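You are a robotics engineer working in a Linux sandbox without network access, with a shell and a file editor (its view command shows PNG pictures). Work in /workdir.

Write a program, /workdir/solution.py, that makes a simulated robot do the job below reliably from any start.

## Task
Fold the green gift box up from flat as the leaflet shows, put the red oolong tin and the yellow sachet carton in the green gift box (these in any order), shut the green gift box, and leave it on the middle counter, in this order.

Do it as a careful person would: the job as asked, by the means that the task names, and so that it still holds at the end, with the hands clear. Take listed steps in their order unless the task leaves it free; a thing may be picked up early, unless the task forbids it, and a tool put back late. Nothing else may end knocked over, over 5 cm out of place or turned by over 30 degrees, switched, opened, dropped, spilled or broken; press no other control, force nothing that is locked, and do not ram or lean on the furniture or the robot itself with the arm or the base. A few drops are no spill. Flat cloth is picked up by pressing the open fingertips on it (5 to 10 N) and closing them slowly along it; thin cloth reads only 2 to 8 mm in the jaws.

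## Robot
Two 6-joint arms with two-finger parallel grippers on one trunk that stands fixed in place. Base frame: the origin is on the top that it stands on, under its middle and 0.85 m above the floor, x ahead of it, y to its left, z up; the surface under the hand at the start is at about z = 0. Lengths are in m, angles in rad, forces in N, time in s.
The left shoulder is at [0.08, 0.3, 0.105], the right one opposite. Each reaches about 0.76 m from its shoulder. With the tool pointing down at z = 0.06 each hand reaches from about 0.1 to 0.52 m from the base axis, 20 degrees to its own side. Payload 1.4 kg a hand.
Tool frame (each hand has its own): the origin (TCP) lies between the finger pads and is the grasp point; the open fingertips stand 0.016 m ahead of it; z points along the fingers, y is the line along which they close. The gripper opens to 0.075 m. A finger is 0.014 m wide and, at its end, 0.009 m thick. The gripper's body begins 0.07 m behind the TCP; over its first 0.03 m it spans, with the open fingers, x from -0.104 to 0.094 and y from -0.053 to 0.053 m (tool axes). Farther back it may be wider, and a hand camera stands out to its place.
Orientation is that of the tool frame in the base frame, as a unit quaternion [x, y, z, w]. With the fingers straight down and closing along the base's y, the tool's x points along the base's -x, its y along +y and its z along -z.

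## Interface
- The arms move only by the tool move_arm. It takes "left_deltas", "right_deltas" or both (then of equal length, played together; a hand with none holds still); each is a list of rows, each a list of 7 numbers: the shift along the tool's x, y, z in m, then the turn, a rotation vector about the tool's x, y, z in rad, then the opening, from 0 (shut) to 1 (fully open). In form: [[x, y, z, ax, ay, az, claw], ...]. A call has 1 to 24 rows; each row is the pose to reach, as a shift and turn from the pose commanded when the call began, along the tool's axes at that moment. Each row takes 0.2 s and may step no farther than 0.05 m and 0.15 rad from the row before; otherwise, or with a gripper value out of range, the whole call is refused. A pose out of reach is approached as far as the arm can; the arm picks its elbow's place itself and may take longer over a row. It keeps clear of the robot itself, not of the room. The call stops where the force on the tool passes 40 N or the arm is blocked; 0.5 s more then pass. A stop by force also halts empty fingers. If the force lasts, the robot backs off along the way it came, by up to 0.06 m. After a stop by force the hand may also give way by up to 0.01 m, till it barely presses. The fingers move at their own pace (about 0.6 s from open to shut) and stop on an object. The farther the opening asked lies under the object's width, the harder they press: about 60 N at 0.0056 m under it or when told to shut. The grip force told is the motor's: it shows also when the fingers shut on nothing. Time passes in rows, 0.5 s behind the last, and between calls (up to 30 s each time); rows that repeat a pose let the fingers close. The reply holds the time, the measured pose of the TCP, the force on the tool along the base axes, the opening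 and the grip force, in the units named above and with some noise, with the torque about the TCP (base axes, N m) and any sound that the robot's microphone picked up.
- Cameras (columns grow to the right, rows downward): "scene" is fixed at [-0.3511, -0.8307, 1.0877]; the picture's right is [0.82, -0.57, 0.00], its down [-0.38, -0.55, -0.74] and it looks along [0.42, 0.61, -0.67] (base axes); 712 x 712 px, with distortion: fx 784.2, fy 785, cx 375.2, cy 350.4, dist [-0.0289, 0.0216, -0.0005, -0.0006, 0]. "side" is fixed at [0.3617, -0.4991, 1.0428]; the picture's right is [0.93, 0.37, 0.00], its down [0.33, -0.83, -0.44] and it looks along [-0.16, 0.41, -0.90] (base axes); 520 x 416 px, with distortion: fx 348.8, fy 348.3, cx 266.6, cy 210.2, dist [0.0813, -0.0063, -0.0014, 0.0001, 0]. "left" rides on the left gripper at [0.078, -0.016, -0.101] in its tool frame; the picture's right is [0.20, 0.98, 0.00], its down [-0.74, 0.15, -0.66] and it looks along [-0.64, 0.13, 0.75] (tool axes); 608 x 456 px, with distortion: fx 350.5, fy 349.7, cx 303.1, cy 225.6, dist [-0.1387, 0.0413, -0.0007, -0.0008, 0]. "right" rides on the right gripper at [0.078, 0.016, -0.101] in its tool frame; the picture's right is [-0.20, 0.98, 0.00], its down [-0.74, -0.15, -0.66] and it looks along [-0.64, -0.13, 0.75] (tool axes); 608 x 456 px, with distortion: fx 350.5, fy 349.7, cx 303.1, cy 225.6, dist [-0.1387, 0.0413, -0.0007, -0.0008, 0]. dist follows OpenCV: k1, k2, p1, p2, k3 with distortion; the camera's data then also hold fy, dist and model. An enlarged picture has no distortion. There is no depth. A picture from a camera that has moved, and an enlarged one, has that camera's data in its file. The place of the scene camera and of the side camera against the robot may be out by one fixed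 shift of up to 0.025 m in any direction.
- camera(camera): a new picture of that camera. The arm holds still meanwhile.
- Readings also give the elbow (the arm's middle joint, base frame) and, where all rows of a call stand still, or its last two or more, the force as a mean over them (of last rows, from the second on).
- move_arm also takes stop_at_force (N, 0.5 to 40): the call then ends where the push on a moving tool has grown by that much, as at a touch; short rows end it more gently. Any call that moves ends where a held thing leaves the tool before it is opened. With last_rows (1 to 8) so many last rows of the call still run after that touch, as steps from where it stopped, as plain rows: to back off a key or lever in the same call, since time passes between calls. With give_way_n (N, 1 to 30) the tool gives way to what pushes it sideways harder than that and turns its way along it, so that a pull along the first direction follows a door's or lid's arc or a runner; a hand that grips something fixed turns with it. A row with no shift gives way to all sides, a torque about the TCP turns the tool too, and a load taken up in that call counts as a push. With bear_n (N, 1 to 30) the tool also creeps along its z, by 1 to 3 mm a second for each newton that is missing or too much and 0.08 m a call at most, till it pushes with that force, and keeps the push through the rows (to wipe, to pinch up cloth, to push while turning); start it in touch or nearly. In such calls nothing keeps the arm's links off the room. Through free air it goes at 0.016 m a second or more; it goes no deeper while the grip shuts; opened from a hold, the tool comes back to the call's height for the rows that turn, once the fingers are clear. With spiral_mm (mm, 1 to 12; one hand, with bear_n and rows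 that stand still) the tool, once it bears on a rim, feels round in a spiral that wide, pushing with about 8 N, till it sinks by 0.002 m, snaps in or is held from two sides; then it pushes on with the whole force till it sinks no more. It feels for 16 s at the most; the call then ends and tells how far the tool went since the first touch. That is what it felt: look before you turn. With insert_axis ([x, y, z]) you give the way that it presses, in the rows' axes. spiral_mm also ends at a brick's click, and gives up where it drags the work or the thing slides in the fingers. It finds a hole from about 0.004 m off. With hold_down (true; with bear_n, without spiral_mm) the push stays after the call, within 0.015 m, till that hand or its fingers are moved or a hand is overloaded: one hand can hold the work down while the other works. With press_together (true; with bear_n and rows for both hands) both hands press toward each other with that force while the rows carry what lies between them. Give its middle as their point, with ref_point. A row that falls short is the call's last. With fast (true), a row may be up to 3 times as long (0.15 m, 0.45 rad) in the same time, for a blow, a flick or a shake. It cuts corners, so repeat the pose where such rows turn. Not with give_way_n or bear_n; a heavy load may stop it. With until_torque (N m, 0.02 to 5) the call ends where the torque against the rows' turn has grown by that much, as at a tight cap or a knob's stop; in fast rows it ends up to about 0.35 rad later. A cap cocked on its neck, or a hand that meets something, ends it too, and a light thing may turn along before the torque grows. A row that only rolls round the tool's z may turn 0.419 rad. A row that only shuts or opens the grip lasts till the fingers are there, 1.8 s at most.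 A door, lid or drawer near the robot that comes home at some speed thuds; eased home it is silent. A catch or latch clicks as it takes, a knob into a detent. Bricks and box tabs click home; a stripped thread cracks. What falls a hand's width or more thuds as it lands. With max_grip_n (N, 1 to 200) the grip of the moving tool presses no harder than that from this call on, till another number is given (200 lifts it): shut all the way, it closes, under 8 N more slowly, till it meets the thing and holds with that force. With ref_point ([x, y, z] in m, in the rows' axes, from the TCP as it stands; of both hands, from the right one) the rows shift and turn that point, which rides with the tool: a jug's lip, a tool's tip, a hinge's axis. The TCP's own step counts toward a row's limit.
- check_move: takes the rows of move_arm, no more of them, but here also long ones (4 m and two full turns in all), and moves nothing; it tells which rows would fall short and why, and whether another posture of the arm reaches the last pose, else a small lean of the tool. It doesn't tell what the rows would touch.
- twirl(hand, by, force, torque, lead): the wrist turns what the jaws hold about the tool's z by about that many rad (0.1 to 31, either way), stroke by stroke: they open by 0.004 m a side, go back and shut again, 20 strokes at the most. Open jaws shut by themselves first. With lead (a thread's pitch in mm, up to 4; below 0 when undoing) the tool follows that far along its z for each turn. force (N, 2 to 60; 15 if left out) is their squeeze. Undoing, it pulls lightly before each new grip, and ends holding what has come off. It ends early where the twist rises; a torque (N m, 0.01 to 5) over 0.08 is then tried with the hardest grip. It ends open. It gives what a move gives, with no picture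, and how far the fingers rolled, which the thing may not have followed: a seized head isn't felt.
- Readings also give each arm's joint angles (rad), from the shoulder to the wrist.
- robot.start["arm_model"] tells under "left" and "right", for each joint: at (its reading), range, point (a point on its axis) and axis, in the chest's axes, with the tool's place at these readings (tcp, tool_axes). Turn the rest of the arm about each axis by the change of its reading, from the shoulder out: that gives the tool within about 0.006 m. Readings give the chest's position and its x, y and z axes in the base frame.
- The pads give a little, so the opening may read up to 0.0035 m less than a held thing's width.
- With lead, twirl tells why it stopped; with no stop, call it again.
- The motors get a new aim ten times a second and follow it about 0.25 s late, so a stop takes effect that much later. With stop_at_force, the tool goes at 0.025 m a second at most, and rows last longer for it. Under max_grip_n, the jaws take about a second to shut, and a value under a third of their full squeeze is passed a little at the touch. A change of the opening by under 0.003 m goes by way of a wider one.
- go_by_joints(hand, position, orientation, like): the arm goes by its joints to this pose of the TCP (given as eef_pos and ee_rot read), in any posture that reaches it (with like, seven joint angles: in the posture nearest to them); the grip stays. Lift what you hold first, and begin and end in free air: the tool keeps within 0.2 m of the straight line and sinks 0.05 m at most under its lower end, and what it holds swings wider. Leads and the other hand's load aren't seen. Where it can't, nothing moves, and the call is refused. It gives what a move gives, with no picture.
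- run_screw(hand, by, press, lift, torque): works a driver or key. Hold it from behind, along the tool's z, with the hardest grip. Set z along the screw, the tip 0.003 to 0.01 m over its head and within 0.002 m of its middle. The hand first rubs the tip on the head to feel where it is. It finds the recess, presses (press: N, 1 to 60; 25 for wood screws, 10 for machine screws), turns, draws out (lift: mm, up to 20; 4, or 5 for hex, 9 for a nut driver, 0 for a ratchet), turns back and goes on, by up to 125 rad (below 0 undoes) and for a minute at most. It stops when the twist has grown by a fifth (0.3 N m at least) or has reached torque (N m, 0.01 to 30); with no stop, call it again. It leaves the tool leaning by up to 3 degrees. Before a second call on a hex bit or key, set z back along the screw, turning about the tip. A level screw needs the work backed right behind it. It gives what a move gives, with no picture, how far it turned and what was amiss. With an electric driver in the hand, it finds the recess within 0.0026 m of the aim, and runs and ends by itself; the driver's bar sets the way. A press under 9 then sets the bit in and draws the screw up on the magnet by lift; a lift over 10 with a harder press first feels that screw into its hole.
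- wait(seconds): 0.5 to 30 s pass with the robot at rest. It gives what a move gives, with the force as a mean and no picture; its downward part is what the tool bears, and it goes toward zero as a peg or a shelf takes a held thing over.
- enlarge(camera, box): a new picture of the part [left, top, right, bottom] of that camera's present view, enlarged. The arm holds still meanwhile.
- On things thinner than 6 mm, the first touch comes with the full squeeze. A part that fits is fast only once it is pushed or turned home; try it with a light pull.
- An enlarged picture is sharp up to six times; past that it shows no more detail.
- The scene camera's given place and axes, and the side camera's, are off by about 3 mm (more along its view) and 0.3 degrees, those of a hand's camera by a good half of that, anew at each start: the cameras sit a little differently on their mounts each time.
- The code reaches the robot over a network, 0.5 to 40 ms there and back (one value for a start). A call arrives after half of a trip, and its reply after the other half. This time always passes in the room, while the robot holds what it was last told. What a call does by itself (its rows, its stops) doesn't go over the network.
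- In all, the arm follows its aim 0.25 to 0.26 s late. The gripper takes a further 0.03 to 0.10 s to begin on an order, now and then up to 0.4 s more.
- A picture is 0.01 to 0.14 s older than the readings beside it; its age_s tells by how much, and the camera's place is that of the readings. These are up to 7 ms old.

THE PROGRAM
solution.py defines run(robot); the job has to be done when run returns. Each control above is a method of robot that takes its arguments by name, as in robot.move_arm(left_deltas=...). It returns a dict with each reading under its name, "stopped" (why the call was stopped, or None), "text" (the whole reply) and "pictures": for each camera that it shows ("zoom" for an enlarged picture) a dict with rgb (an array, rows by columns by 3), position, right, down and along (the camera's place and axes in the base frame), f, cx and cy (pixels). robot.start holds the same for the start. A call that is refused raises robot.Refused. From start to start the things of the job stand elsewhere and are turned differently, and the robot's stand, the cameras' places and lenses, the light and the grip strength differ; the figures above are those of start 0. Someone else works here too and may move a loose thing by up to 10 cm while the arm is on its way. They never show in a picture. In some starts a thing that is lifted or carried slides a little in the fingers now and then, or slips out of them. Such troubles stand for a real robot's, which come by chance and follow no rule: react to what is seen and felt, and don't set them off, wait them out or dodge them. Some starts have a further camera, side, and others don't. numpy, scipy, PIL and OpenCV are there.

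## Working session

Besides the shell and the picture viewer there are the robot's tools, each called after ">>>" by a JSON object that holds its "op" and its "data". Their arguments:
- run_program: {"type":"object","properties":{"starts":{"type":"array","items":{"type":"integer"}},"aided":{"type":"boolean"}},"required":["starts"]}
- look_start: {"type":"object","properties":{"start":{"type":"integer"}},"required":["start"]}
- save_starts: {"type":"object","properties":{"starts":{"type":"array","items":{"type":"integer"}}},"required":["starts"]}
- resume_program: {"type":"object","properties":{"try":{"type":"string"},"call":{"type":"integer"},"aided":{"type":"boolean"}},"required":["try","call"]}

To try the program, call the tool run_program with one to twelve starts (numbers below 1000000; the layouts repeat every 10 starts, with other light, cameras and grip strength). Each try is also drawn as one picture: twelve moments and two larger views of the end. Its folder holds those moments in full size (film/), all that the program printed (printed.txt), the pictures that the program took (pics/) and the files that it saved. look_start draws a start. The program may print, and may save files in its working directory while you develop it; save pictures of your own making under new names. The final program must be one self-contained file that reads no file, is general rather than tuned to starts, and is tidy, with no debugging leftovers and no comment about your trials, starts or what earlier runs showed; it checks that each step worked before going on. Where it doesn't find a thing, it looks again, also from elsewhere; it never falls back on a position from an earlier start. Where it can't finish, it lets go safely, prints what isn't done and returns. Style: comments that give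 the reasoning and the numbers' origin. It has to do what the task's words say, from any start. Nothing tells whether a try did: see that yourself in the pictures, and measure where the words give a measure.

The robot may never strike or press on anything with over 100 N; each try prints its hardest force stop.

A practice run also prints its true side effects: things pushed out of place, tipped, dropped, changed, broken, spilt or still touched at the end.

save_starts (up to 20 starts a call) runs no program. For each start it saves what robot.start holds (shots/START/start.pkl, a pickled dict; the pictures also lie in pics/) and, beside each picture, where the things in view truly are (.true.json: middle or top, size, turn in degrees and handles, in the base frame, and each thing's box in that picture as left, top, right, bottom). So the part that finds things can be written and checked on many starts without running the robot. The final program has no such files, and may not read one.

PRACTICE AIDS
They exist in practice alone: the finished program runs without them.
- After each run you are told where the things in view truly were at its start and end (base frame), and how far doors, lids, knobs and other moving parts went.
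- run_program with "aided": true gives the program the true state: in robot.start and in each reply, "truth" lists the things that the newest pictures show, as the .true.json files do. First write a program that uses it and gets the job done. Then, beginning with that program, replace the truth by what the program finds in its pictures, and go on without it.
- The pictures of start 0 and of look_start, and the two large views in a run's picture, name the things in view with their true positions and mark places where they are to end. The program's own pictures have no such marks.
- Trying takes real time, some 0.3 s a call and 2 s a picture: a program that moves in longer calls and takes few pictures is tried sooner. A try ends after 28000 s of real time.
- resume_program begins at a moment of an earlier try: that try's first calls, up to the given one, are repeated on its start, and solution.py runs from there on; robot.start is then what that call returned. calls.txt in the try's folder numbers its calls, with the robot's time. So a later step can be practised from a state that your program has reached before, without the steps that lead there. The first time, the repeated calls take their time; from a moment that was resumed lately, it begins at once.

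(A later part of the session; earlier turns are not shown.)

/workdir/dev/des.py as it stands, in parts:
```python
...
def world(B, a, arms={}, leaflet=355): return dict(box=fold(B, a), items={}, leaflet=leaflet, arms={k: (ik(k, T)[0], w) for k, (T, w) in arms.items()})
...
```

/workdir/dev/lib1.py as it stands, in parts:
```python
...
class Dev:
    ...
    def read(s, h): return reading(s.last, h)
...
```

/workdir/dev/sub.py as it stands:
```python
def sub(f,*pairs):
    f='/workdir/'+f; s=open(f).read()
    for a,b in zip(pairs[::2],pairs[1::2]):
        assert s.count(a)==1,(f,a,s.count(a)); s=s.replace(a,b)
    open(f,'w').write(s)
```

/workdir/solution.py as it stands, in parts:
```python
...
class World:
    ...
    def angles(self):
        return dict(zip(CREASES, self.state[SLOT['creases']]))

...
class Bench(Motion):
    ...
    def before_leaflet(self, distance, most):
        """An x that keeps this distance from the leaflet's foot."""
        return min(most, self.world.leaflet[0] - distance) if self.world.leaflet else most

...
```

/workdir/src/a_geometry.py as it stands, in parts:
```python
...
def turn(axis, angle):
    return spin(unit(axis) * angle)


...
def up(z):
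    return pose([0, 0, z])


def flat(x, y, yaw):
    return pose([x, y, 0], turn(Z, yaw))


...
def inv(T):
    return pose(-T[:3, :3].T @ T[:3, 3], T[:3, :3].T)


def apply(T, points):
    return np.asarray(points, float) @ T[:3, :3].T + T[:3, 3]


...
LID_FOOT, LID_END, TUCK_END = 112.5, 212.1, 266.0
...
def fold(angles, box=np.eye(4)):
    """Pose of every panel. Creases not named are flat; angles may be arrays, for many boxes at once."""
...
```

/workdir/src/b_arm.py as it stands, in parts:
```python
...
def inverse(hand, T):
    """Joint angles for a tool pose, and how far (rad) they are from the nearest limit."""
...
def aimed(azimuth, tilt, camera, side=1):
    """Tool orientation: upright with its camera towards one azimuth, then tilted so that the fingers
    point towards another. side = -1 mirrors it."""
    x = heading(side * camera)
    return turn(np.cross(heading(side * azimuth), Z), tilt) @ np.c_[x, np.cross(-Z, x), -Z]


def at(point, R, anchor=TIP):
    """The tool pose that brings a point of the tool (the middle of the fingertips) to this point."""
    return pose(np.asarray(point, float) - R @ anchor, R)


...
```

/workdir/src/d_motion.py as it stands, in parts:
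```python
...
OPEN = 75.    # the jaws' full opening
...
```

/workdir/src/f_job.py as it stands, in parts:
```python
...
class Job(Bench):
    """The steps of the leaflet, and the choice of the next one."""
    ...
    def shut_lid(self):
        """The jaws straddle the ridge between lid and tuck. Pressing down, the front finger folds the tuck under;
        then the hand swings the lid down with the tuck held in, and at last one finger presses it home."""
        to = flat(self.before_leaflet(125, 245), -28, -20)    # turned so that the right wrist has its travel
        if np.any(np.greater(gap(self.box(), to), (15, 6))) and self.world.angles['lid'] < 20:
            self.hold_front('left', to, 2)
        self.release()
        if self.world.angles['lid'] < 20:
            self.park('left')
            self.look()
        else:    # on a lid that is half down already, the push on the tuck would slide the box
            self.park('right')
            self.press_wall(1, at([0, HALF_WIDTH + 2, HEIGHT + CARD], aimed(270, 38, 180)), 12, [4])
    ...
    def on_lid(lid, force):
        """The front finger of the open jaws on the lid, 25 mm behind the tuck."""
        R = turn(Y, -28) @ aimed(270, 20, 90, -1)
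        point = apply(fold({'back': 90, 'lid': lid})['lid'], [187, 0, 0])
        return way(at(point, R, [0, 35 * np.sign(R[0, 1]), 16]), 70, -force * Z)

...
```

```bash
cd /workdir; grep -n "def posture" -A14 src/d_motion.py; sed -n 1,60p dev/off.py | cut -c1-200; cat > dev/reach_lid.py <<'E'
exec(open('/workdir/dev/off.py').read())
import inspect as I
print(I.signature(solve) if 'solve' in globals() else '')
E
grep -n "^def " src/b_arm.py; grep -n "def hold_front" -A22 src/e_bench.py; git -C /workdir status 2>/dev/null | head -1; diff bak/src_096/f_job.py src/f_job.py 2>/dev/null | head -40; cat dev/mk.sh
```

```text
91:    def posture(self, hand, T):
92-        """True joint angles for a true tool pose, and their margin to the limits of the readings."""
93-        calibration = self.world.calibration(hand)
94-        q, margin = inverse(hand, inv(footing(hand, calibration)) @ T)
95-        read = q - offsets(hand, calibration, q)
96-        return q, min(margin + .05, np.min(read - LOW), np.min(HIGH - read))
97-
98-    def bodies(self, hand, q, opening):
99-        """The arm's balls at each row of true joint angles: where they are, and where the controller takes them to be."""
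100-        q, calibration = np.atleast_2d(q), self.world.calibration(hand)
101-        return (apply(footing(hand, calibration), balls(hand, q, opening)),
102-                balls(hand, q - offsets(hand, calibration, q.mean(0)), opening))
103-
104-    def body(self, hand, T=None):
105-        """The same for one arm as it stands, or as it would with its tool at T."""
# offline helpers for the new program
import sys,glob,pickle,json,time,os
for _f in sorted(glob.glob('/workdir/src/*.py')): exec(compile(open(_f).read(),_f,'exec'))
np.set_printoptions(precision=1,suppress=True,linewidth=200)
TRUE={'front wall':'front','back wall':'back','lid':'lid','tuck flap':'tuck'}
for _s,_k in (('left','L'),('right','R')): TRUE.update({_s+' '+a:b+_k for a,b in (('front ear','front ear'),('back ear','back ear'),('lid wing','wing'),('outer wall','outer'),('wall top','top'),('inne
def from_truth(th):
    b=th['green gift box']; return np.array([b['centre'][0]*1e3,b['centre'][1]*1e3,b['yaw']+90]),{v:th['green gift box '+k]['now'] for k,v in TRUE.items() if 'green gift box '+k in th}
def rd(r,h): return pose(np.array(r[h+'_eef_pos'])*1e3,Rotation.from_quat(r[h+'_ee_rot']).as_matrix())
def shot(s):
    r=pickle.load(open('/workdir/shots/%d/start.pkl'%s,'rb')); th={}
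    for f in sorted(glob.glob('/workdir/shots/%d/pics/*.true.json'%s)):
        j=json.load(open(f)); j=j if isinstance(j,list) else j.get('things',j)
        for t in j: th[t['name']]=t
    return r,th
def unraw(raw):
    return View({**raw['picture'], 'rgb': np.ascontiguousarray(cv2.imdecode(raw['jpg'], 1)[..., ::-1])}, raw['source'], raw['tint'], raw['robot_balls'], raw['mount'])
def looks(run,n,kind='date'):
    f=open('/workdir/runs/%s/lk_%d_%s.pkl'%(run,n,kind),'rb'); out=[]
    while True:
        try: out.append(pickle.load(f))
        except EOFError: return out
def world_of(d):
    W=World(); W.__dict__.update(pickle.loads(d) if isinstance(d,bytes) else pickle.loads(pickle.dumps(d))); return W
def short(n): return n.replace('front ear', 'fe').replace('back ear', 'be').replace('outer', 'o').replace('inner', 'i').replace('wing', 'w').replace('top', 't').replace('front', 'F').replace('back', '
def wrong(W,L,lim=5):
    b,a=from_truth(L['truth']); e=W.angles
    for k in 'LR':
        if 'top'+k in a and 'inner'+k in a: a['inner'+k]+=a.pop('top'+k); e['inner'+k]+=e['top'+k]
    return {short(n):(round(e[n]),round(a[n])) for n in a if abs(e[n]-a[n])>lim}
def paint(W,v):
    im=(255*(v.rgb/255)**.6).astype(np.uint8).copy(); im[v.hidden>.5]=im[v.hidden>.5]*[.7,.7,1]
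    poses=fold(W.angles,W.box); fr=stacked(poses)
    for p in v.pixels(carry(fr[RIM_PANEL],RIM_POINT)):
        if abs(p).max()<3000: cv2.circle(im,tuple(map(int,p)),1,(255,0,255),-1)
    i,L,n=W.edges(v,poses)
    for p in v.pixels(carry(fr[i],L)): cv2.circle(im,tuple(map(int,p)),2,(255,0,0),-1)
    return im
def sheet(ims,cols=3,w=600,out='/tmp/m.png'):
    ims=[cv2.resize(i,(w,int(w*i.shape[0]/i.shape[1])),interpolation=cv2.INTER_AREA) for i in ims]; h=max(i.shape[0] for i in ims)
    S=np.zeros((h*-(-len(ims)//cols),w*min(cols,len(ims)),3),np.uint8)
    for j,i in enumerate(ims): S[j//cols*h:j//cols*h+i.shape[0],j%cols*w:j%cols*w+w]=i if i.ndim==3 else i[...,None]
    cv2.imwrite(out,S[...,::-1])
22:def swivel(axis, angle):
31:def links(hand, q):
42:def forward(hand, q):
47:def inverse(hand, T):
63:def torques(hand, q, force=NIL):
75:def flex(calibration):
79:def offsets(hand, calibration, q):
84:def footing(hand, calibration):
88:def true_tool(hand, calibration, q):
92:def aimed(azimuth, tilt, camera, side=1):
99:def at(point, R, anchor=TIP):
104:def _hand_balls():
121:def fingers(width):
126:def balls(hand, q, width):
251:    def hold_front(self, hand, to, force=9):
252-        """Pinches the front wall from one side, sets it upright, slides the box to a place and presses it down."""
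253-        side = SIGN[hand]
254-        along = 34 if 'outer' + LETTER[side] in self.world.locked else 48    # clear of a finished side wall
255-
256-        def grip(angle):
257-            return about(HINGE['front'][0], HINGE['front'][1] * (angle - 90)) @ at(
258-                [-HALF_DEPTH, side * along, 39], aimed(270, 38, 90, side))
259-
260-        if not self.holds(hand, 'front wall'):
261-            self.release()
262-            self.park(OTHER[hand])
263-            self.pinch(hand, grip(self.world.angles['front']), 'front wall')
264-        elif gap(self.box(), to)[0] < 25:
265-            return
266-        self.follow(hand, way(grip(89), force=-2 * Z), way(force=-force * Z), box=to, step=12, twist=2.3, rest=1)
267-        self.world.expect(to, {'front': 89})
268-        self.look()
269-
270-    def release(self):
271-        if self.holder:
272-            (hand, where), self.holder = self.holder, None
273-            self.withdraw(hand, *((28, 45) if isinstance(where, str) else (0, 22)))
632c632
<         T, opening, _ = astride(now['lid'] + now['back'] - 90, now['tuck'], 42, 8 + .38 * lid, 14, 0, 0)
---
>         T, opening, _ = astride(now['lid'] + now['back'] - 90, now['tuck'], 38, 8 + .38 * lid, 14, 0, 0)
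634c634,639
<         self.follow('right', up(6) @ T, *[astride(*key) for key in folding + [key for key in swinging if key[0] > lid + 3]], step=6)
---
>         self.follow('right', up(6) @ T, *[astride(*key) for key in folding], step=6)
>         # Once the lid's crease is broken it gives way before the tuck's, so this is the moment to try again.
>         if now['lid'] < 20 and self.tries['shut_lid',] < 6 and self.tuck_sticks_up():
>             self.follow('right', way(opening=66, force=NIL), way(), way(), up(21) @ T)
>             return self.inspect('right', {'tuck': (20, 50, 80), 'lid': (-15, 0, 30)})
>         self.follow('right', *[astride(*key) for key in swinging if key[0] > lid + 3], step=6)
638a644,649
> 
>     def tuck_sticks_up(self):
>         """A tuck that the front finger has slipped off stands up between the jaws, before the hand's camera."""
>         self.world.expect(angles={'back': 90, 'lid': 4, 'tuck': 45})
>         green, _ = self.world.green_beyond([self.view('right')], {'tuck': 112})
>         return green > 2500
#!/bin/bash
# mk.sh [dev|final]  -> solution.py
cd /workdir; mkdir -p bak/src; cp src/*.py bak/src/
python3 - "$@" <<'P'
import glob,sys
s='\n\n'.join(open(f).read().rstrip()+'\n' for f in sorted(glob.glob('src/*.py')))
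if sys.argv[1:2]!=['final']:
    s+='\n\n'+open('dev/wrap.py').read()+'\n'+'\n'.join(sys.argv[2:])+'\n'
open('solution.py','w').write(s)
P
python3 dev/undef.py solution.py
```

```bash
cd /workdir; cat > dev/reach_lid.py <<'E'
exec(open('/workdir/dev/off.py').read())
def astride(lid, tuck, reach, lean, clear, ahead, down):
    poses = fold({'back': 90, 'lid': lid, 'tuck': tuck})
    point, R = apply(poses['tuck'], [LID_END + reach, 0, 0]), turn(Y, lean - lid) @ aimed(270, 24, 90, -1)
    across = R[:, 1] * np.sign(R[0, 1])
    opening = np.clip(apply(inv(poses['lid']), point)[2] / -(across @ poses['lid'][:3, 2]) + clear, 0, OPEN)
    return at(point + across * opening / 2, R)
swinging = [(5, 124, 44, 14, 0, 1, 3), (18, 124, 44, 18, -1, 2.5, 4), (33, 124, 44, 22, -2, 1.5, 4),(46, 124, 44, 26, -3, .5, 3), (57, 122, 42, 30, -3, 0, 3),(66, 113, 32, 32, -3, 0, 3), (75, 106, 24, 38, 0, 0, 3)]
def mg(T,h='right'):
    q,m=inverse(h,T); return m,q
np.set_printoptions(precision=2,suppress=True,linewidth=200)
for x in (245,230,215,200):
    B=flat(x,-28,-20)
    print('x',x,'swing',np.array([mg(B@astride(*k))[0] for k in swinging]),'onlid',np.array([mg(B@Job.on_lid(l,0)[0])[0] for l in (72,82,90)]), 'up100 %.2f'%mg(B@up(100)@Job.on_lid(90,0)[0])[0])
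    for lid in (0,-5,-10,-15,-20,-28):
        T=astride(lid,45,38,8+.38*lid,14,0,0)
        fo=[(lid, tuck, 42, 8 + (tuck - 45) / 19 + .38 * lid, 14, 0, 2) for tuck in (85, 105, 124)]
        print('   lid',lid,'standoff %.2f'%mg(B@up(21)@T)[0],mg(B@up(21)@T)[1],np.array([mg(B@astride(*k))[0] for k in fo]))
E
python3 dev/reach_lid.py; sed -n 47,62p src/b_arm.py
```

```text
x 245 swing [0.47 0.58 0.69 0.79 0.85 0.87 0.86] onlid [0.75 0.8  0.84] up100 0.44
   lid 0 standoff 0.13 [ 0.73  0.18  1.24  1.4  -0.31 -0.41] [0.32 0.37 0.41]
   lid -5 standoff 0.08 [ 0.67  0.23  1.17  1.46 -0.37 -0.45] [0.27 0.33 0.37]
   lid -10 standoff 0.02 [ 0.62  0.3   1.1   1.51 -0.43 -0.5 ] [0.22 0.28 0.32]
   lid -15 standoff -0.04 [ 0.58  0.36  1.02  1.57 -0.48 -0.54] [0.17 0.22 0.27]
   lid -20 standoff -0.10 [ 0.53  0.44  0.94  1.64 -0.53 -0.58] [0.11 0.17 0.21]
   lid -28 standoff -0.22 [ 0.47  0.57  0.78  1.76 -0.6  -0.65] [0.01 0.07 0.12]
x 230 swing [0.48 0.58 0.69 0.77 0.83 0.83 0.84] onlid [0.72 0.77 0.81] up100 0.41
   lid 0 standoff 0.15 [ 0.76  0.13  1.3   1.38 -0.3  -0.38] [0.34 0.39 0.43]
   lid -5 standoff 0.10 [ 0.7   0.18  1.24  1.43 -0.36 -0.42] [0.29 0.35 0.39]
   lid -10 standoff 0.05 [ 0.65  0.24  1.18  1.48 -0.42 -0.47] [0.24 0.3  0.34]
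   lid -15 standoff -0.00 [ 0.6   0.3   1.11  1.54 -0.48 -0.51] [0.19 0.25 0.3 ]
   lid -20 standoff -0.06 [ 0.55  0.37  1.04  1.6  -0.53 -0.55] [0.14 0.2  0.25]
   lid -28 standoff -0.16 [ 0.49  0.48  0.92  1.7  -0.6  -0.62] [0.05 0.11 0.16]
x 215 swing [0.49 0.58 0.68 0.75 0.8  0.79 0.8 ] onlid [0.69 0.74 0.78] up100 0.38
   lid 0 standoff 0.17 [ 0.8   0.08  1.35  1.37 -0.29 -0.35] [0.35 0.41 0.45]
   lid -5 standoff 0.12 [ 0.73  0.13  1.3   1.41 -0.35 -0.39] [0.31 0.36 0.41]
   lid -10 standoff 0.08 [ 0.68  0.18  1.24  1.46 -0.41 -0.44] [0.27 0.32 0.37]
   lid -15 standoff 0.03 [ 0.62  0.24  1.19  1.51 -0.47 -0.48] [0.22 0.28 0.32]
   lid -20 standoff -0.02 [ 0.58  0.3   1.13  1.56 -0.52 -0.53] [0.17 0.23 0.28]
   lid -28 standoff -0.11 [ 0.51  0.41  1.03  1.65 -0.6  -0.6 ] [0.09 0.15 0.2 ]
x 200 swing [0.5  0.58 0.67 0.73 0.77 0.75 0.75] onlid [0.66 0.7  0.74] up100 0.34
   lid 0 standoff 0.18 [ 0.83  0.04  1.4   1.35 -0.28 -0.31] [0.37 0.42 0.46]
   lid -5 standoff 0.14 [ 0.77  0.08  1.35  1.39 -0.34 -0.36] [0.33 0.38 0.42]
   lid -10 standoff 0.10 [ 0.71  0.13  1.31  1.44 -0.41 -0.4 ] [0.29 0.34 0.39]
   lid -15 standoff 0.06 [ 0.65  0.18  1.26  1.48 -0.46 -0.45] [0.24 0.3  0.35]
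   lid -20 standoff 0.01 [ 0.6   0.24  1.21  1.53 -0.52 -0.5 ] [0.2  0.26 0.3 ]
   lid -28 standoff -0.07 [ 0.53  0.34  1.12  1.6  -0.6  -0.58] [0.12 0.18 0.23]
def inverse(hand, T):
    """Joint angles for a tool pose, and how far (rad) they are from the nearest limit."""
    R = T[:3, :3]
    knuckle = T[:3, 3] - R @ HAND - FOOT[hand]
    base = np.arctan2(knuckle[1], knuckle[0])
    M = swivel(2, -base) @ R
    pitch = np.arctan2(M[0, 2], M[2, 2]) % (2 * np.pi)
    r, z = np.hypot(*knuckle[:2]) - 20 - WRIST * np.sin(pitch), knuckle[2] - WRIST * np.cos(pitch)
    stretch = (r * r + z * z - UPPER_ARM ** 2 - FOREARM ** 2) / (2 * UPPER_ARM * FOREARM)
    bend = np.arccos(np.clip(stretch, -1, 1))
    lean = np.arctan2(r, z) - np.arctan2(FOREARM * np.sin(bend), UPPER_ARM + FOREARM * np.cos(bend))
    q = np.array([base, lean, bend + ELBOW_BEND, pitch - lean - bend - ELBOW_BEND,
                  -np.arcsin(np.clip(M[1, 2], -1, 1)), np.arctan2(M[1, 0], M[1, 1])])
    return q, min(np.min(q - LOW), np.min(HIGH - q), (.97 - stretch) * 4)
```

```bash
cd /workdir; sed -i 's/turn(Y, lean - lid)/turn(Y, min(lean - lid, 12.5))/' dev/reach_lid.py; python3 dev/reach_lid.py | head -7; cat dev/wrap.py | grep -n "STICKS" -B22 -A8 | cut -c1-220; grep -h "{'lid'\|lid-" runs/096_start1*/log.txt | grep -v " U\[" | cut -c1-160 | head
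```

```text
x 245 swing [0.47 0.58 0.69 0.79 0.85 0.87 0.86] onlid [0.75 0.8  0.84] up100 0.44
   lid 0 standoff 0.13 [ 0.73  0.18  1.24  1.4  -0.31 -0.41] [0.32 0.37 0.41]
   lid -5 standoff 0.08 [ 0.67  0.23  1.17  1.46 -0.37 -0.45] [0.28 0.34 0.39]
   lid -10 standoff 0.04 [ 0.64  0.28  1.12  1.5  -0.4  -0.49] [0.25 0.32 0.37]
   lid -15 standoff 0.02 [ 0.61  0.31  1.07  1.52 -0.41 -0.52] [0.23 0.3  0.35]
   lid -20 standoff -0.00 [ 0.58  0.35  1.03  1.54 -0.41 -0.54] [0.21 0.28 0.34]
   lid -28 standoff -0.02 [ 0.54  0.4   0.97  1.56 -0.42 -0.59] [0.18 0.25 0.32]
 351  640.4 move roll_side l6 F[-1 -1 -4] w56.6 g0  {lid-2}
 488  867.3 move fold_wing l10 F[-4  4  0] w22.0 g0  {lid-2 wL147}
 186  320.7 move shut_on_card<pinch<fold_back r5 F[ 4 -1  0] w1.7 g60  {box212,49,-27^1 lid-0}
 311  550.5 move roll_side l6 F[1 3 2] w32.3 g1  {box242,-35,0 lid-1 iL40}
 297  561.7 move roll_side l6 F[ 0  0 -3] w56.1 g0  {lid-3}
 500  909.0 move fold_wing l10 F[ 4 -1 -1] w33.9 g0  {lid-1 wL90}
 316  557.5 move roll_side l6 F[ 0  0 -2] w56.2 g0  {lid-2}
 296  546.5 move roll_side l6 F[ 0  0 -4] w56.2 g0  {lid-2}
 507  905.5 move fold_wing r18 F[4 1 1] w34.0 g0  {lid-1 wR90 iR88}
 502  915.5 move fold_wing l10 F[-5  4 -1] w21.2 g0  {lid-3 wL146}
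```

```bash
cd /workdir; python3 - <<'E'
exec(open('dev/sub.py').read())
sub('src/f_job.py',
"""        to = flat(self.before_leaflet(125, 245), -28, -20)    # turned so that the right wrist has its travel
""",
"""        # The right wrist has its travel with the box turned, and nearer the more the lid leans away.
        to = flat(self.before_leaflet(125, 245) + 1.5 * min(self.world.angles['lid'], 0), -28, -20)
""",
"""            point, R = apply(poses['tuck'], [LID_END + reach, 0, 0]), turn(Y, lean - lid) @ aimed(270, 24, 90, -1)
""",
"""            point = apply(poses['tuck'], [LID_END + reach, 0, 0])
            R = turn(Y, min(lean - lid, 12.5)) @ aimed(270, 24, 90, -1)    # 12.5: the end of the wrist's travel
""",
"""        return green > 2500
""",
"""        return green > 120    # mm2; the blur along the lid's edge accounts for a quarter of that at most
""")
E
sed -n 601,652p src/f_job.py; dev/mk.sh final; wc solution.py; timeout 300 python3 dev/dryrun.py 0 3 2>&1 | tail -8
```

```text
    def shut_lid(self):
        """The jaws straddle the ridge between lid and tuck. Pressing down, the front finger folds the tuck under;
        then the hand swings the lid down with the tuck held in, and at last one finger presses it home."""
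        # The right wrist has its travel with the box turned, and nearer the more the lid leans away.
        to = flat(self.before_leaflet(125, 245) + 1.5 * min(self.world.angles['lid'], 0), -28, -20)
        if np.any(np.greater(gap(self.box(), to), (15, 6))) and self.world.angles['lid'] < 20:
            self.hold_front('left', to, 2)
        self.release()
        if self.world.angles['lid'] < 20:
            self.park('left')
            self.look()
        else:    # on a lid that is half down already, the push on the tuck would slide the box
            self.park('right')
            self.press_wall(1, at([0, HALF_WIDTH + 2, HEIGHT + CARD], aimed(270, 38, 180)), 12, [4])
            self.holder = 'left', (0, HALF_WIDTH)
        now = self.world.angles

        def astride(lid, tuck, reach, lean, clear, ahead, down):
            poses = fold({'back': 90, 'lid': lid, 'tuck': tuck})
            point = apply(poses['tuck'], [LID_END + reach, 0, 0])
            R = turn(Y, min(lean - lid, 12.5)) @ aimed(270, 24, 90, -1)    # 12.5: the end of the wrist's travel
            across = R[:, 1] * np.sign(R[0, 1])
            opening = np.clip(apply(inv(poses['lid']), point)[2] / -(across @ poses['lid'][:3, 2]) + clear, 0, OPEN)
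            return way(at(point + across * opening / 2, R), opening, [-ahead, 0, -down])

        # On the way down the rear finger keeps 14 mm behind the lid, or it would land on the ridge and tip the box.
        lid = min(now['lid'] + now['back'] - 90, 47)
        folding = [(lid, tuck, 42, 8 + (tuck - 45) / 19 + .38 * lid, 14, 0, 2) for tuck in (85, 105, 124) if tuck > now['tuck'] + 5]
        # The tuck's end clears the front wall, at a lid angle of 57, only if it is folded past 107. By then a push
        # would slide the box, so the jaws pinch the ridge instead, till the wings stop the tuck at about 118.
        swinging = [(5, 124, 44, 14, 0, 1, 3), (18, 124, 44, 18, -1, 2.5, 4), (33, 124, 44, 22, -2, 1.5, 4),
                    (46, 124, 44, 26, -3, .5, 3), (57, 122, 42, 30, -3, 0, 3)]
        entering = [(66, 113, 32, 32, -3, 0, 3), (75, 106, 24, 38, 0, 0, 3)]
        T, opening, _ = astride(now['lid'] + now['back'] - 90, now['tuck'], 38, 8 + .38 * lid, 14, 0, 0)
        self.approach('right', up(6) @ T, 15 * Z, opening)
        self.follow('right', up(6) @ T, *[astride(*key) for key in folding], step=6)
        # Once the lid's crease is broken it gives way before the tuck's, so this is the moment to try again.
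        if now['lid'] < 20 and self.tries['shut_lid',] < 6 and self.tuck_sticks_up():
            self.follow('right', way(opening=66, force=NIL), way(), way(), up(21) @ T)
            return self.inspect('right', {'tuck': (20, 50, 80), 'lid': (-15, 0, 30)})
        self.follow('right', *[astride(*key) for key in swinging if key[0] > lid + 3], step=6)
        self.follow('right', *[astride(*key) for key in entering], step=6)
        self.release()
        self.follow('right', self.on_lid(75, 2), step=4, rest=1)
        self.press_home()

    def tuck_sticks_up(self):
        """A tuck that the front finger has slipped off stands up between the jaws, before the hand's camera."""
        self.world.expect(angles={'back': 90, 'lid': 4, 'tuck': 45})
        green, _ = self.world.green_beyond([self.view('right')], {'tuck': 112})
        return green > 120    # mm2; the blur along the lid's edge accounts for a quarter of that at most

built
  2365  16081 126871 solution.py
3 raise_side -1 | 29s 12c 6p cpu1.3 [242, 35, 0] Tr:box=-4 Wr:tuck=7 Wr:wingR=-5 
3 roll_side -1 | 44s 23c 6p cpu2.0 [242, 35, 0] Tr:box=1 Wr:innerR=-11 Wr:tuck=-9 
3 pack carton | 37s 15c 5p cpu4.1 [242, 35, 0] Wr:carton=-5 
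3 pack tin | 26s 11c 5p cpu2.4 [242, 35, 0] Wl:tin=-5 
3 fold_wing 1 | 41s 16c 11p cpu1.9 [235, -20, 0] Wl:wingL=-4 
3 fold_wing -1 | 45s 19c 11p cpu2.4 [235, 20, 0] Wr:wingR=-4 
3 shut_lid | 33s 13c 14p cpu1.3 [245, -28, -20] Tr:box=8 Wl:tuck=-12 Wl:wingL=-7 Wr:tuck=-15 
3 total 926 s 398 calls 231 pics
```

```bash
cd /workdir; cp solution.py bak/final_098.py; rm -rf bak/src_098; cp -r src bak/src_098; grep -n "STICKS\|BEYOND\|NOSIDE\|truth" solution.py | head
```

```text
(no output)
```

>>> {"op": "run_program", "data": {"starts": [200,201,202,203,204,205,206,207,208,209]}}

```text
start 200: the program ran to its end; ended at 962 s after 606 calls; force stops 0; side effects: none; picture: runs/098_start200/film.png
truly, at the start (base frame, m): green gift box middle [0.097, 0.134, 0.002], turned -96.0 degrees; red oolong tin middle [0.303, 0.415, 0.009], turned 27.0 degrees; green gift box inside top [0.101, 0.134, 0.003], turned -96.0 degrees; yellow sachet carton middle [0.279, -0.076, 0.009], turned -88.0 degrees; middle counter top [0.23, 0.12, 0.0], turned -90.0 degrees; gift box leaflet middle [0.502, 0.184, 0.133], turned -90.0 degrees; green gift box left lid wing middle [0.268, 0.211, 0.002], turned to 0.0 degrees (shut 90.0, open 0.0); green gift box tuck flap middle [0.335, 0.11, 0.002], turned to -0.0 degrees (shut 90.0, open 0.0); green gift box left back ear middle [0.187, 0.228, 0.002], turned to 0.0 degrees (shut 90.0, open 0.0); green gift box lid middle [0.258, 0.118, 0.002], turned to -0.0 degrees (shut 90.0, open 0.0); green gift box back wall middle [0.179, 0.126, 0.002], turned to -0.0 degrees (shut 90.0, open 0.0); green gift box left inner wall middle [0.115, 0.314, 0.002], turned to -0.0 degrees (shut 90.0, open 0.0); green gift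 box left wall top middle [0.112, 0.281, 0.002], turned to -0.0 degrees (shut 90.0, open 0.0); green gift box left outer wall middle [0.108, 0.247, 0.002], turned to -0.0 degrees (shut 90.0, open 0.0); green gift box right lid wing middle [0.249, 0.024, 0.002], turned to 0.0 degrees (shut 90.0, open 0.0); white cutlery holder middle [0.444, -0.588, 0.317], turned -88.0 degrees
truly, at the end (base frame, m): green gift box middle [0.24, -0.022, 0.002], turned -109.0 degrees; red oolong tin middle [0.248, -0.028, 0.029], turned -108.0 degrees; green gift box inside top [0.244, -0.023, 0.003], turned -109.0 degrees; yellow sachet carton middle [0.252, -0.019, 0.012], turned -111.0 degrees; middle counter top [0.23, 0.12, 0.0], turned -90.0 degrees; gift box leaflet middle [0.502, 0.184, 0.133], turned -90.0 degrees; green gift box right back ear middle [0.241, -0.107, 0.03], turned to 89.5 degrees (shut 90.0, open 0.0); green gift box right wall top middle [0.214, -0.098, 0.063], turned to 81.4 degrees (shut 90.0, open 0.0); green gift box left wall top middle [0.266, 0.054, 0.063], turned to 83.5 degrees (shut 90.0, open 0.0); green gift box left front ear middle [0.238, 0.063, 0.031], turned to 89.4 degrees (shut 90.0, open 0.0); green gift box right outer wall middle [0.213, -0.101, 0.032], turned to 89.6 degrees (shut 90.0, open 0.0); green gift box left outer wall middle [0.267, 0.057, 0.032], turned to 89.6 degrees (shut 90.0, open 0.0); green gift box right inner wall middle [0.216, -0.094, 0.034], turned to 97.8 degrees (shut 90.0, open 0.0); green gift box left inner wall middle [0.265, 0.05, 0.034], turned to 95.8 degrees (shut 90.0, open 0.0); green gift box right lid wing middle [0.22, -0.086, 0.038], turned to 101.6 degrees (shut 90.0, open 0.0); green gift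 box left back ear middle [0.292, 0.045, 0.03], turned to 89.5 degrees (shut 90.0, open 0.0)
truly, parts that move: green gift box left lid wing turns from 90 (shut) to 0 (open) degrees: 0 at the start, -0.5 to 172 on the way, 101.2 at the end; green gift box tuck flap turns from 90 (shut) to 0 (open) degrees: -0 at the start, -0 to 115.5 on the way, 88.2 at the end; green gift box left back ear turns from 90 (shut) to 0 (open) degrees: 0 at the start, -30 to 142.9 on the way, 89.5 at the end; green gift box lid turns from 90 (shut) to 0 (open) degrees: -0 at the start, -2.5 to 91.4 on the way, 91.4 at the end; green gift box back wall turns from 90 (shut) to 0 (open) degrees: -0 at the start, -0.2 to 148.9 on the way, 91.3 at the end; green gift box left inner wall turns from 90 (shut) to 0 (open) degrees: -0 at the start, -7.5 to 111.2 on the way, 95.8 at the end; green gift box left wall top turns from 90 (shut) to 0 (open) degrees: -0 at the start, -0 to 98.9 on the way, 83.5 at the end; green gift box left outer wall turns from 90 (shut) to 0 (open) degrees: -0 at the start, -0.3 to 90 on the way, 89.6 at the end
The box is folded, packed and shut.

start 201: the program ran to its end; ended at 952 s after 603 calls; force stops 0; side effects: none; picture: runs/098_start201/film.png
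truly, at the start (base frame, m): green gift box middle [0.147, 0.045, 0.002], turned -122.0 degrees; red oolong tin middle [0.187, 0.395, 0.009], turned -172.0 degrees; green gift box inside top [0.15, 0.043, 0.003], turned -122.0 degrees; yellow sachet carton middle [0.318, -0.242, 0.009], turned 147.0 degrees; middle counter top [0.23, 0.02, 0.0], turned -90.0 degrees; green gift box tuck flap middle [0.349, -0.082, 0.002], turned to -0.0 degrees (shut 90.0, open 0.0); green gift box right lid wing middle [0.234, -0.121, 0.002], turned to 0.0 degrees (shut 90.0, open 0.0); green gift box left inner wall middle [0.243, 0.198, 0.002], turned to -0.0 degrees (shut 90.0, open 0.0); green gift box lid middle [0.285, -0.042, 0.002], turned to -0.0 degrees (shut 90.0, open 0.0); green gift box left wall top middle [0.226, 0.17, 0.002], turned to -0.0 degrees (shut 90.0, open 0.0); green gift box left front ear middle [0.133, 0.175, 0.002], turned to -0.0 degrees (shut 90.0, open 0.0); green gift box left outer wall middle [0.208, 0.141, 0.002], turned to -0.0 degrees (shut 90.0, open 0.0); green gift box right back ear middle [0.161, -0.085, 0.002], turned to 0.0 degrees (shut 90.0, open 0.0); green gift box left lid wing middle [0.335, 0.038, 0.002], turned to 0.0 degrees (shut 90.0, open 0.0); green gift box back wall middle [0.217, 0.001, 0.002], turned to -0.0 degrees (shut 90.0, open 0.0); green gift box left back ear middle [0.27, 0.089, 0.002], turned to 0.0 degrees (shut 90.0, open 0.0)
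truly, at the end (base frame, m): green gift box middle [0.252, -0.018, 0.002], turned -109.0 degrees; red oolong tin middle [0.254, -0.032, 0.029], turned 74.0 degrees; green gift box inside top [0.256, -0.019, 0.003], turned -109.0 degrees; yellow sachet carton middle [0.264, -0.018, 0.012], turned -109.0 degrees; middle counter top [0.23, 0.02, 0.0], turned -90.0 degrees; green gift box right back ear middle [0.253, -0.103, 0.03], turned to 89.5 degrees (shut 90.0, open 0.0); green gift box right wall top middle [0.226, -0.094, 0.062], turned to 92.5 degrees (shut 90.0, open 0.0); green gift box left wall top middle [0.279, 0.058, 0.063], turned to 90.2 degrees (shut 90.0, open 0.0); green gift box left front ear middle [0.251, 0.067, 0.031], turned to 89.4 degrees (shut 90.0, open 0.0); green gift box right outer wall middle [0.225, -0.097, 0.032], turned to 89.6 degrees (shut 90.0, open 0.0); green gift box left outer wall middle [0.28, 0.061, 0.032], turned to 89.5 degrees (shut 90.0, open 0.0); green gift box right inner wall middle [0.227, -0.09, 0.033], turned to 86.9 degrees (shut 90.0, open 0.0); green gift box left inner wall middle [0.277, 0.054, 0.033], turned to 89.1 degrees (shut 90.0, open 0.0); green gift box right lid wing middle [0.231, -0.082, 0.038], turned to 101.4 degrees (shut 90.0, open 0.0); green gift box left back ear middle [0.305, 0.048, 0.03], turned to 89.5 degrees (shut 90.0, open 0.0); gift box leaflet middle [0.502, 0.108, 0.133], turned -90.0 degrees
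truly, parts that move: green gift box tuck flap turns from 90 (shut) to 0 (open) degrees: -0 at the start, -0 to 115.5 on the way, 88.2 at the end; green gift box right lid wing turns from 90 (shut) to 0 (open) degrees: 0 at the start, -1.5 to 172 on the way, 101.4 at the end; green gift box left inner wall turns from 90 (shut) to 0 (open) degrees: -0 at the start, -7.5 to 110.2 on the way, 89.1 at the end; green gift box lid turns from 90 (shut) to 0 (open) degrees: -0 at the start, -2.4 to 91.4 on the way, 91.4 at the end; green gift box left wall top turns from 90 (shut) to 0 (open) degrees: -0 at the start, -0 to 99.6 on the way, 90.2 at the end; green gift box left front ear turns from 90 (shut) to 0 (open) degrees: -0 at the start, -11.5 to 135.7 on the way, 89.4 at the end; green gift box left outer wall turns from 90 (shut) to 0 (open) degrees: -0 at the start, -0.1 to 90.4 on the way, 89.5 at the end; green gift box right back ear turns from 90 (shut) to 0 (open) degrees: 0 at the start, -35.1 to 139.2 on the way, 89.5 at the end
The box is folded, packed and shut.

start 202: the program ran to its end; ended at 1023 s after 654 calls; force stops 0; side effects: none; picture: runs/098_start202/film.png
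truly, at the start (base frame, m): green gift box middle [0.115, 0.104, 0.002], turned -89.0 degrees; red oolong tin middle [0.262, 0.338, 0.009], turned 163.0 degrees; green gift box inside top [0.119, 0.104, 0.003], turned -89.0 degrees; yellow sachet carton middle [0.218, -0.121, 0.009], turned -13.0 degrees; middle counter top [0.23, 0.02, 0.0], turned -90.0 degrees; green gift box left lid wing middle [0.276, 0.201, 0.002], turned to 0.0 degrees (shut 90.0, open 0.0); gift box leaflet middle [0.498, 0.1, 0.133], turned -90.0 degrees; green gift box tuck flap middle [0.354, 0.108, 0.002], turned to -0.0 degrees (shut 90.0, open 0.0); green gift box left back ear middle [0.194, 0.208, 0.002], turned to 0.0 degrees (shut 90.0, open 0.0); green gift box lid middle [0.278, 0.107, 0.002], turned to -0.0 degrees (shut 90.0, open 0.0); green gift box back wall middle [0.198, 0.105, 0.002], turned to -0.0 degrees (shut 90.0, open 0.0); green gift box left inner wall middle [0.112, 0.284, 0.002], turned to -0.0 degrees (shut 90.0, open 0.0); green gift box left wall top middle [0.113, 0.251, 0.002], turned to -0.0 degrees (shut 90.0, open 0.0); green gift box left outer wall middle [0.113, 0.218, 0.002], turned to -0.0 degrees (shut 90.0, open 0.0); green gift box right lid wing middle [0.28, 0.013, 0.002], turned to 0.0 degrees (shut 90.0, open 0.0); green gift box right inner wall middle [0.119, -0.077, 0.002], turned to -0.0 degrees (shut 90.0, open 0.0)
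truly, at the end (base frame, m): green gift box middle [0.243, -0.026, 0.002], turned -105.0 degrees; red oolong tin middle [0.251, -0.031, 0.029], turned 75.0 degrees; green gift box inside top [0.247, -0.027, 0.003], turned -105.0 degrees; middle counter top [0.23, 0.02, 0.0], turned -90.0 degrees; green gift box right back ear middle [0.249, -0.111, 0.03], turned to 89.5 degrees (shut 90.0, open 0.0); green gift box right wall top middle [0.222, -0.104, 0.063], turned to 85.7 degrees (shut 90.0, open 0.0); green gift box right outer wall middle [0.221, -0.107, 0.032], turned to 89.6 degrees (shut 90.0, open 0.0); green gift box right inner wall middle [0.223, -0.1, 0.033], turned to 93.6 degrees (shut 90.0, open 0.0); green gift box left wall top middle [0.264, 0.051, 0.063], turned to 87.2 degrees (shut 90.0, open 0.0); green gift box right lid wing middle [0.226, -0.092, 0.038], turned to 101.2 degrees (shut 90.0, open 0.0); green gift box left front ear middle [0.236, 0.059, 0.031], turned to 89.4 degrees (shut 90.0, open 0.0); green gift box left outer wall middle [0.265, 0.054, 0.032], turned to 89.5 degrees (shut 90.0, open 0.0); green gift box left inner wall middle [0.263, 0.047, 0.033], turned to 92.2 degrees (shut 90.0, open 0.0); green gift box left back ear middle [0.292, 0.043, 0.03], turned to 89.5 degrees (shut 90.0, open 0.0); green gift box left lid wing middle [0.262, 0.039, 0.038], turned to 101.0 degrees (shut 90.0, open 0.0); gift box leaflet middle [0.498, 0.1, 0.133], turned -90.0 degrees
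truly, parts that move: green gift box left lid wing turns from 90 (shut) to 0 (open) degrees: 0 at the start, -0.8 to 172 on the way, 101 at the end; green gift box tuck flap turns from 90 (shut) to 0 (open) degrees: -0 at the start, -0 to 115.5 on the way, 88.2 at the end; green gift box left back ear turns from 90 (shut) to 0 (open) degrees: 0 at the start, -30.9 to 146.1 on the way, 89.5 at the end; green gift box lid turns from 90 (shut) to 0 (open) degrees: -0 at the start, -2.2 to 91.4 on the way, 91.4 at the end; green gift box back wall turns from 90 (shut) to 0 (open) degrees: -0 at the start, -0.1 to 149.2 on the way, 91.3 at the end; green gift box left inner wall turns from 90 (shut) to 0 (open) degrees: -0 at the start, -6.9 to 109.1 on the way, 92.2 at the end; green gift box left wall top turns from 90 (shut) to 0 (open) degrees: -0 at the start, -0 to 99.3 on the way, 87.2 at the end; green gift box left outer wall turns from 90 (shut) to 0 (open) degrees: -0 at the start, -0 to 90.4 on the way, 89.5 at the end
Starting afresh after break_top: the box is not as it was
The box is folded, packed and shut.

start 203: the program ran to its end; ended at 1004 s after 646 calls; force stops 0; side effects: none; picture: runs/098_start203/film.png
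truly, at the start (base frame, m): green gift box middle [0.133, 0.041, 0.002], turned -84.0 degrees; red oolong tin middle [0.328, 0.323, 0.009], turned -174.0 degrees; green gift box inside top [0.137, 0.041, 0.003], turned -84.0 degrees; yellow sachet carton middle [0.315, -0.208, 0.009], turned -25.0 degrees; middle counter top [0.23, 0.02, 0.0], turned -90.0 degrees; gift box leaflet middle [0.498, 0.119, 0.133], turned -90.0 degrees; green gift box left lid wing middle [0.284, 0.152, 0.002], turned to 0.0 degrees (shut 90.0, open 0.0); green gift box tuck flap middle [0.371, 0.067, 0.002], turned to -0.0 degrees (shut 90.0, open 0.0); green gift box left back ear middle [0.202, 0.152, 0.002], turned to 0.0 degrees (shut 90.0, open 0.0); green gift box lid middle [0.294, 0.059, 0.002], turned to -0.0 degrees (shut 90.0, open 0.0); green gift box right lid wing middle [0.305, -0.035, 0.002], turned to 0.0 degrees (shut 90.0, open 0.0); green gift box right inner wall middle [0.153, -0.139, 0.002], turned to -0.0 degrees (shut 90.0, open 0.0); green gift box left inner wall middle [0.113, 0.221, 0.002], turned to -0.0 degrees (shut 90.0, open 0.0); green gift box right back ear middle [0.224, -0.052, 0.002], turned to 0.0 degrees (shut 90.0, open 0.0); green gift box left wall top middle [0.117, 0.188, 0.002], turned to -0.0 degrees (shut 90.0, open 0.0); green gift box back wall middle [0.215, 0.05, 0.002], turned to -0.0 degrees (shut 90.0, open 0.0)
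truly, at the end (base frame, m): green gift box middle [0.241, -0.023, 0.002], turned -109.0 degrees; red oolong tin middle [0.25, -0.028, 0.029], turned 73.0 degrees; green gift box inside top [0.244, -0.024, 0.003], turned -109.0 degrees; yellow sachet carton middle [0.252, -0.019, 0.012], turned 72.0 degrees; middle counter top [0.23, 0.02, 0.0], turned -90.0 degrees; green gift box right back ear middle [0.242, -0.108, 0.03], turned to 89.5 degrees (shut 90.0, open 0.0); green gift box left wall top middle [0.266, 0.053, 0.063], turned to 82.6 degrees (shut 90.0, open 0.0); green gift box left front ear middle [0.238, 0.062, 0.031], turned to 89.4 degrees (shut 90.0, open 0.0); green gift box left outer wall middle [0.267, 0.056, 0.032], turned to 89.6 degrees (shut 90.0, open 0.0); green gift box right wall top middle [0.215, -0.099, 0.062], turned to 91.5 degrees (shut 90.0, open 0.0); gift box leaflet middle [0.498, 0.119, 0.133], turned -90.0 degrees; green gift box right outer wall middle [0.214, -0.102, 0.032], turned to 89.5 degrees (shut 90.0, open 0.0); green gift box left inner wall middle [0.265, 0.049, 0.034], turned to 96.7 degrees (shut 90.0, open 0.0); green gift box right inner wall middle [0.216, -0.096, 0.033], turned to 87.9 degrees (shut 90.0, open 0.0); green gift box left back ear middle [0.293, 0.044, 0.03], turned to 89.5 degrees (shut 90.0, open 0.0); green gift box right lid wing middle [0.22, -0.088, 0.038], turned to 101.4 degrees (shut 90.0, open 0.0)
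truly, parts that move: green gift box left lid wing turns from 90 (shut) to 0 (open) degrees: 0 at the start, -0.7 to 172 on the way, 101 at the end; green gift box tuck flap turns from 90 (shut) to 0 (open) degrees: -0 at the start, -0 to 115.5 on the way, 88.2 at the end; green gift box left back ear turns from 90 (shut) to 0 (open) degrees: 0 at the start, -27.8 to 145.4 on the way, 89.5 at the end; green gift box lid turns from 90 (shut) to 0 (open) degrees: -0 at the start, -2.3 to 91.4 on the way, 91.4 at the end; green gift box right lid wing turns from 90 (shut) to 0 (open) degrees: 0 at the start, -1.5 to 172 on the way, 101.4 at the end; green gift box right inner wall turns from 90 (shut) to 0 (open) degrees: -0 at the start, -7.3 to 109.3 on the way, 87.9 at the end; green gift box left inner wall turns from 90 (shut) to 0 (open) degrees: -0 at the start, -7.3 to 111.8 on the way, 96.7 at the end; green gift box right back ear turns from 90 (shut) to 0 (open) degrees: 0 at the start, -27.8 to 138.1 on the way, 89.5 at the end
The box is folded, packed and shut.

start 204: the program ran to its end; ended at 987 s after 636 calls; force stops 0; side effects: none; picture: runs/098_start204/film.png
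truly, at the start (base frame, m): green gift box middle [0.108, 0.108, 0.002], turned -92.0 degrees; red oolong tin middle [0.233, 0.341, 0.009], turned 123.0 degrees; green gift box inside top [0.112, 0.108, 0.003], turned -92.0 degrees; yellow sachet carton middle [0.248, -0.098, 0.009], turned -125.0 degrees; middle counter top [0.23, 0.02, 0.0], turned -90.0 degrees; gift box leaflet middle [0.502, 0.128, 0.133], turned -90.0 degrees; green gift box left lid wing middle [0.273, 0.197, 0.002], turned to 0.0 degrees (shut 90.0, open 0.0); green gift box tuck flap middle [0.347, 0.101, 0.002], turned to -0.0 degrees (shut 90.0, open 0.0); green gift box left back ear middle [0.191, 0.208, 0.002], turned to 0.0 degrees (shut 90.0, open 0.0); green gift box lid middle [0.27, 0.103, 0.002], turned to -0.0 degrees (shut 90.0, open 0.0); green gift box back wall middle [0.19, 0.105, 0.002], turned to -0.0 degrees (shut 90.0, open 0.0); green gift box left inner wall middle [0.113, 0.289, 0.002], turned to -0.0 degrees (shut 90.0, open 0.0); green gift box left wall top middle [0.112, 0.256, 0.002], turned to -0.0 degrees (shut 90.0, open 0.0); green gift box left outer wall middle [0.111, 0.222, 0.002], turned to -0.0 degrees (shut 90.0, open 0.0); green gift box right lid wing middle [0.267, 0.009, 0.002], turned to 0.0 degrees (shut 90.0, open 0.0); green gift box right back ear middle [0.185, 0.003, 0.002], turned to 0.0 degrees (shut 90.0, open 0.0)
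truly, at the end (base frame, m): green gift box middle [0.246, -0.017, 0.002], turned -108.0 degrees; red oolong tin middle [0.251, -0.021, 0.029], turned 73.0 degrees; green gift box inside top [0.25, -0.018, 0.003], turned -108.0 degrees; yellow sachet carton middle [0.259, -0.013, 0.012], turned -107.0 degrees; middle counter top [0.23, 0.02, 0.0], turned -90.0 degrees; green gift box right back ear middle [0.249, -0.102, 0.03], turned to 89.5 degrees (shut 90.0, open 0.0); green gift box left wall top middle [0.27, 0.06, 0.063], turned to 84.2 degrees (shut 90.0, open 0.0); green gift box left front ear middle [0.242, 0.068, 0.031], turned to 89.4 degrees (shut 90.0, open 0.0); green gift box right wall top middle [0.222, -0.093, 0.063], turned to 81.4 degrees (shut 90.0, open 0.0); green gift box left outer wall middle [0.271, 0.063, 0.032], turned to 89.6 degrees (shut 90.0, open 0.0); gift box leaflet middle [0.502, 0.128, 0.133], turned -90.0 degrees; green gift box right outer wall middle [0.221, -0.096, 0.032], turned to 89.6 degrees (shut 90.0, open 0.0); green gift box left inner wall middle [0.269, 0.056, 0.034], turned to 95.0 degrees (shut 90.0, open 0.0); green gift box right inner wall middle [0.223, -0.09, 0.034], turned to 97.8 degrees (shut 90.0, open 0.0); green gift box left back ear middle [0.297, 0.051, 0.03], turned to 89.5 degrees (shut 90.0, open 0.0); green gift box right lid wing middle [0.227, -0.081, 0.038], turned to 102.2 degrees (shut 90.0, open 0.0)
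truly, parts that move: green gift box left lid wing turns from 90 (shut) to 0 (open) degrees: 0 at the start, -0.5 to 172 on the way, 101.3 at the end; green gift box tuck flap turns from 90 (shut) to 0 (open) degrees: -0 at the start, -0 to 115.4 on the way, 88.2 at the end; green gift box left back ear turns from 90 (shut) to 0 (open) degrees: 0 at the start, -31 to 142.8 on the way, 89.5 at the end; green gift box lid turns from 90 (shut) to 0 (open) degrees: -0 at the start, -2.1 to 91.4 on the way, 91.4 at the end; green gift box back wall turns from 90 (shut) to 0 (open) degrees: -0 at the start, -0.1 to 149.2 on the way, 91.3 at the end; green gift box left inner wall turns from 90 (shut) to 0 (open) degrees: -0 at the start, -7.2 to 108.7 on the way, 95 at the end; green gift box left wall top turns from 90 (shut) to 0 (open) degrees: -0 at the start, -0 to 99.3 on the way, 84.2 at the end; green gift box left outer wall turns from 90 (shut) to 0 (open) degrees: -0 at the start, -0.4 to 90.2 on the way, 89.6 at the end
The box is folded, packed and shut.

start 205: the program ran to its end; ended at 1012 s after 638 calls; force stops 0; side effects: none; picture: runs/098_start205/film.png
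truly, at the start (base frame, m): green gift box middle [0.139, 0.029, 0.002], turned -93.0 degrees; red oolong tin middle [0.27, 0.369, 0.009], turned 16.0 degrees; green gift box inside top [0.143, 0.029, 0.003], turned -93.0 degrees; yellow sachet carton middle [0.25, -0.222, 0.009], turned -67.0 degrees; middle counter top [0.23, 0.02, 0.0], turned -90.0 degrees; gift box leaflet middle [0.502, 0.092, 0.133], turned -90.0 degrees; green gift box left lid wing middle [0.307, 0.114, 0.002], turned to 0.0 degrees (shut 90.0, open 0.0); green gift box left back ear middle [0.225, 0.127, 0.002], turned to 0.0 degrees (shut 90.0, open 0.0); green gift box right lid wing middle [0.296, -0.074, 0.002], turned to 0.0 degrees (shut 90.0, open 0.0); green gift box left inner wall middle [0.149, 0.21, 0.002], turned to -0.0 degrees (shut 90.0, open 0.0); green gift box left wall top middle [0.147, 0.177, 0.002], turned to -0.0 degrees (shut 90.0, open 0.0); green gift box tuck flap middle [0.377, 0.016, 0.002], turned to -0.0 degrees (shut 90.0, open 0.0); green gift box right back ear middle [0.213, -0.078, 0.002], turned to 0.0 degrees (shut 90.0, open 0.0); green gift box lid middle [0.301, 0.02, 0.002], turned to -0.0 degrees (shut 90.0, open 0.0); green gift box left outer wall middle [0.145, 0.143, 0.002], turned to -0.0 degrees (shut 90.0, open 0.0); green gift box right inner wall middle [0.128, -0.151, 0.002], turned to -0.0 degrees (shut 90.0, open 0.0)
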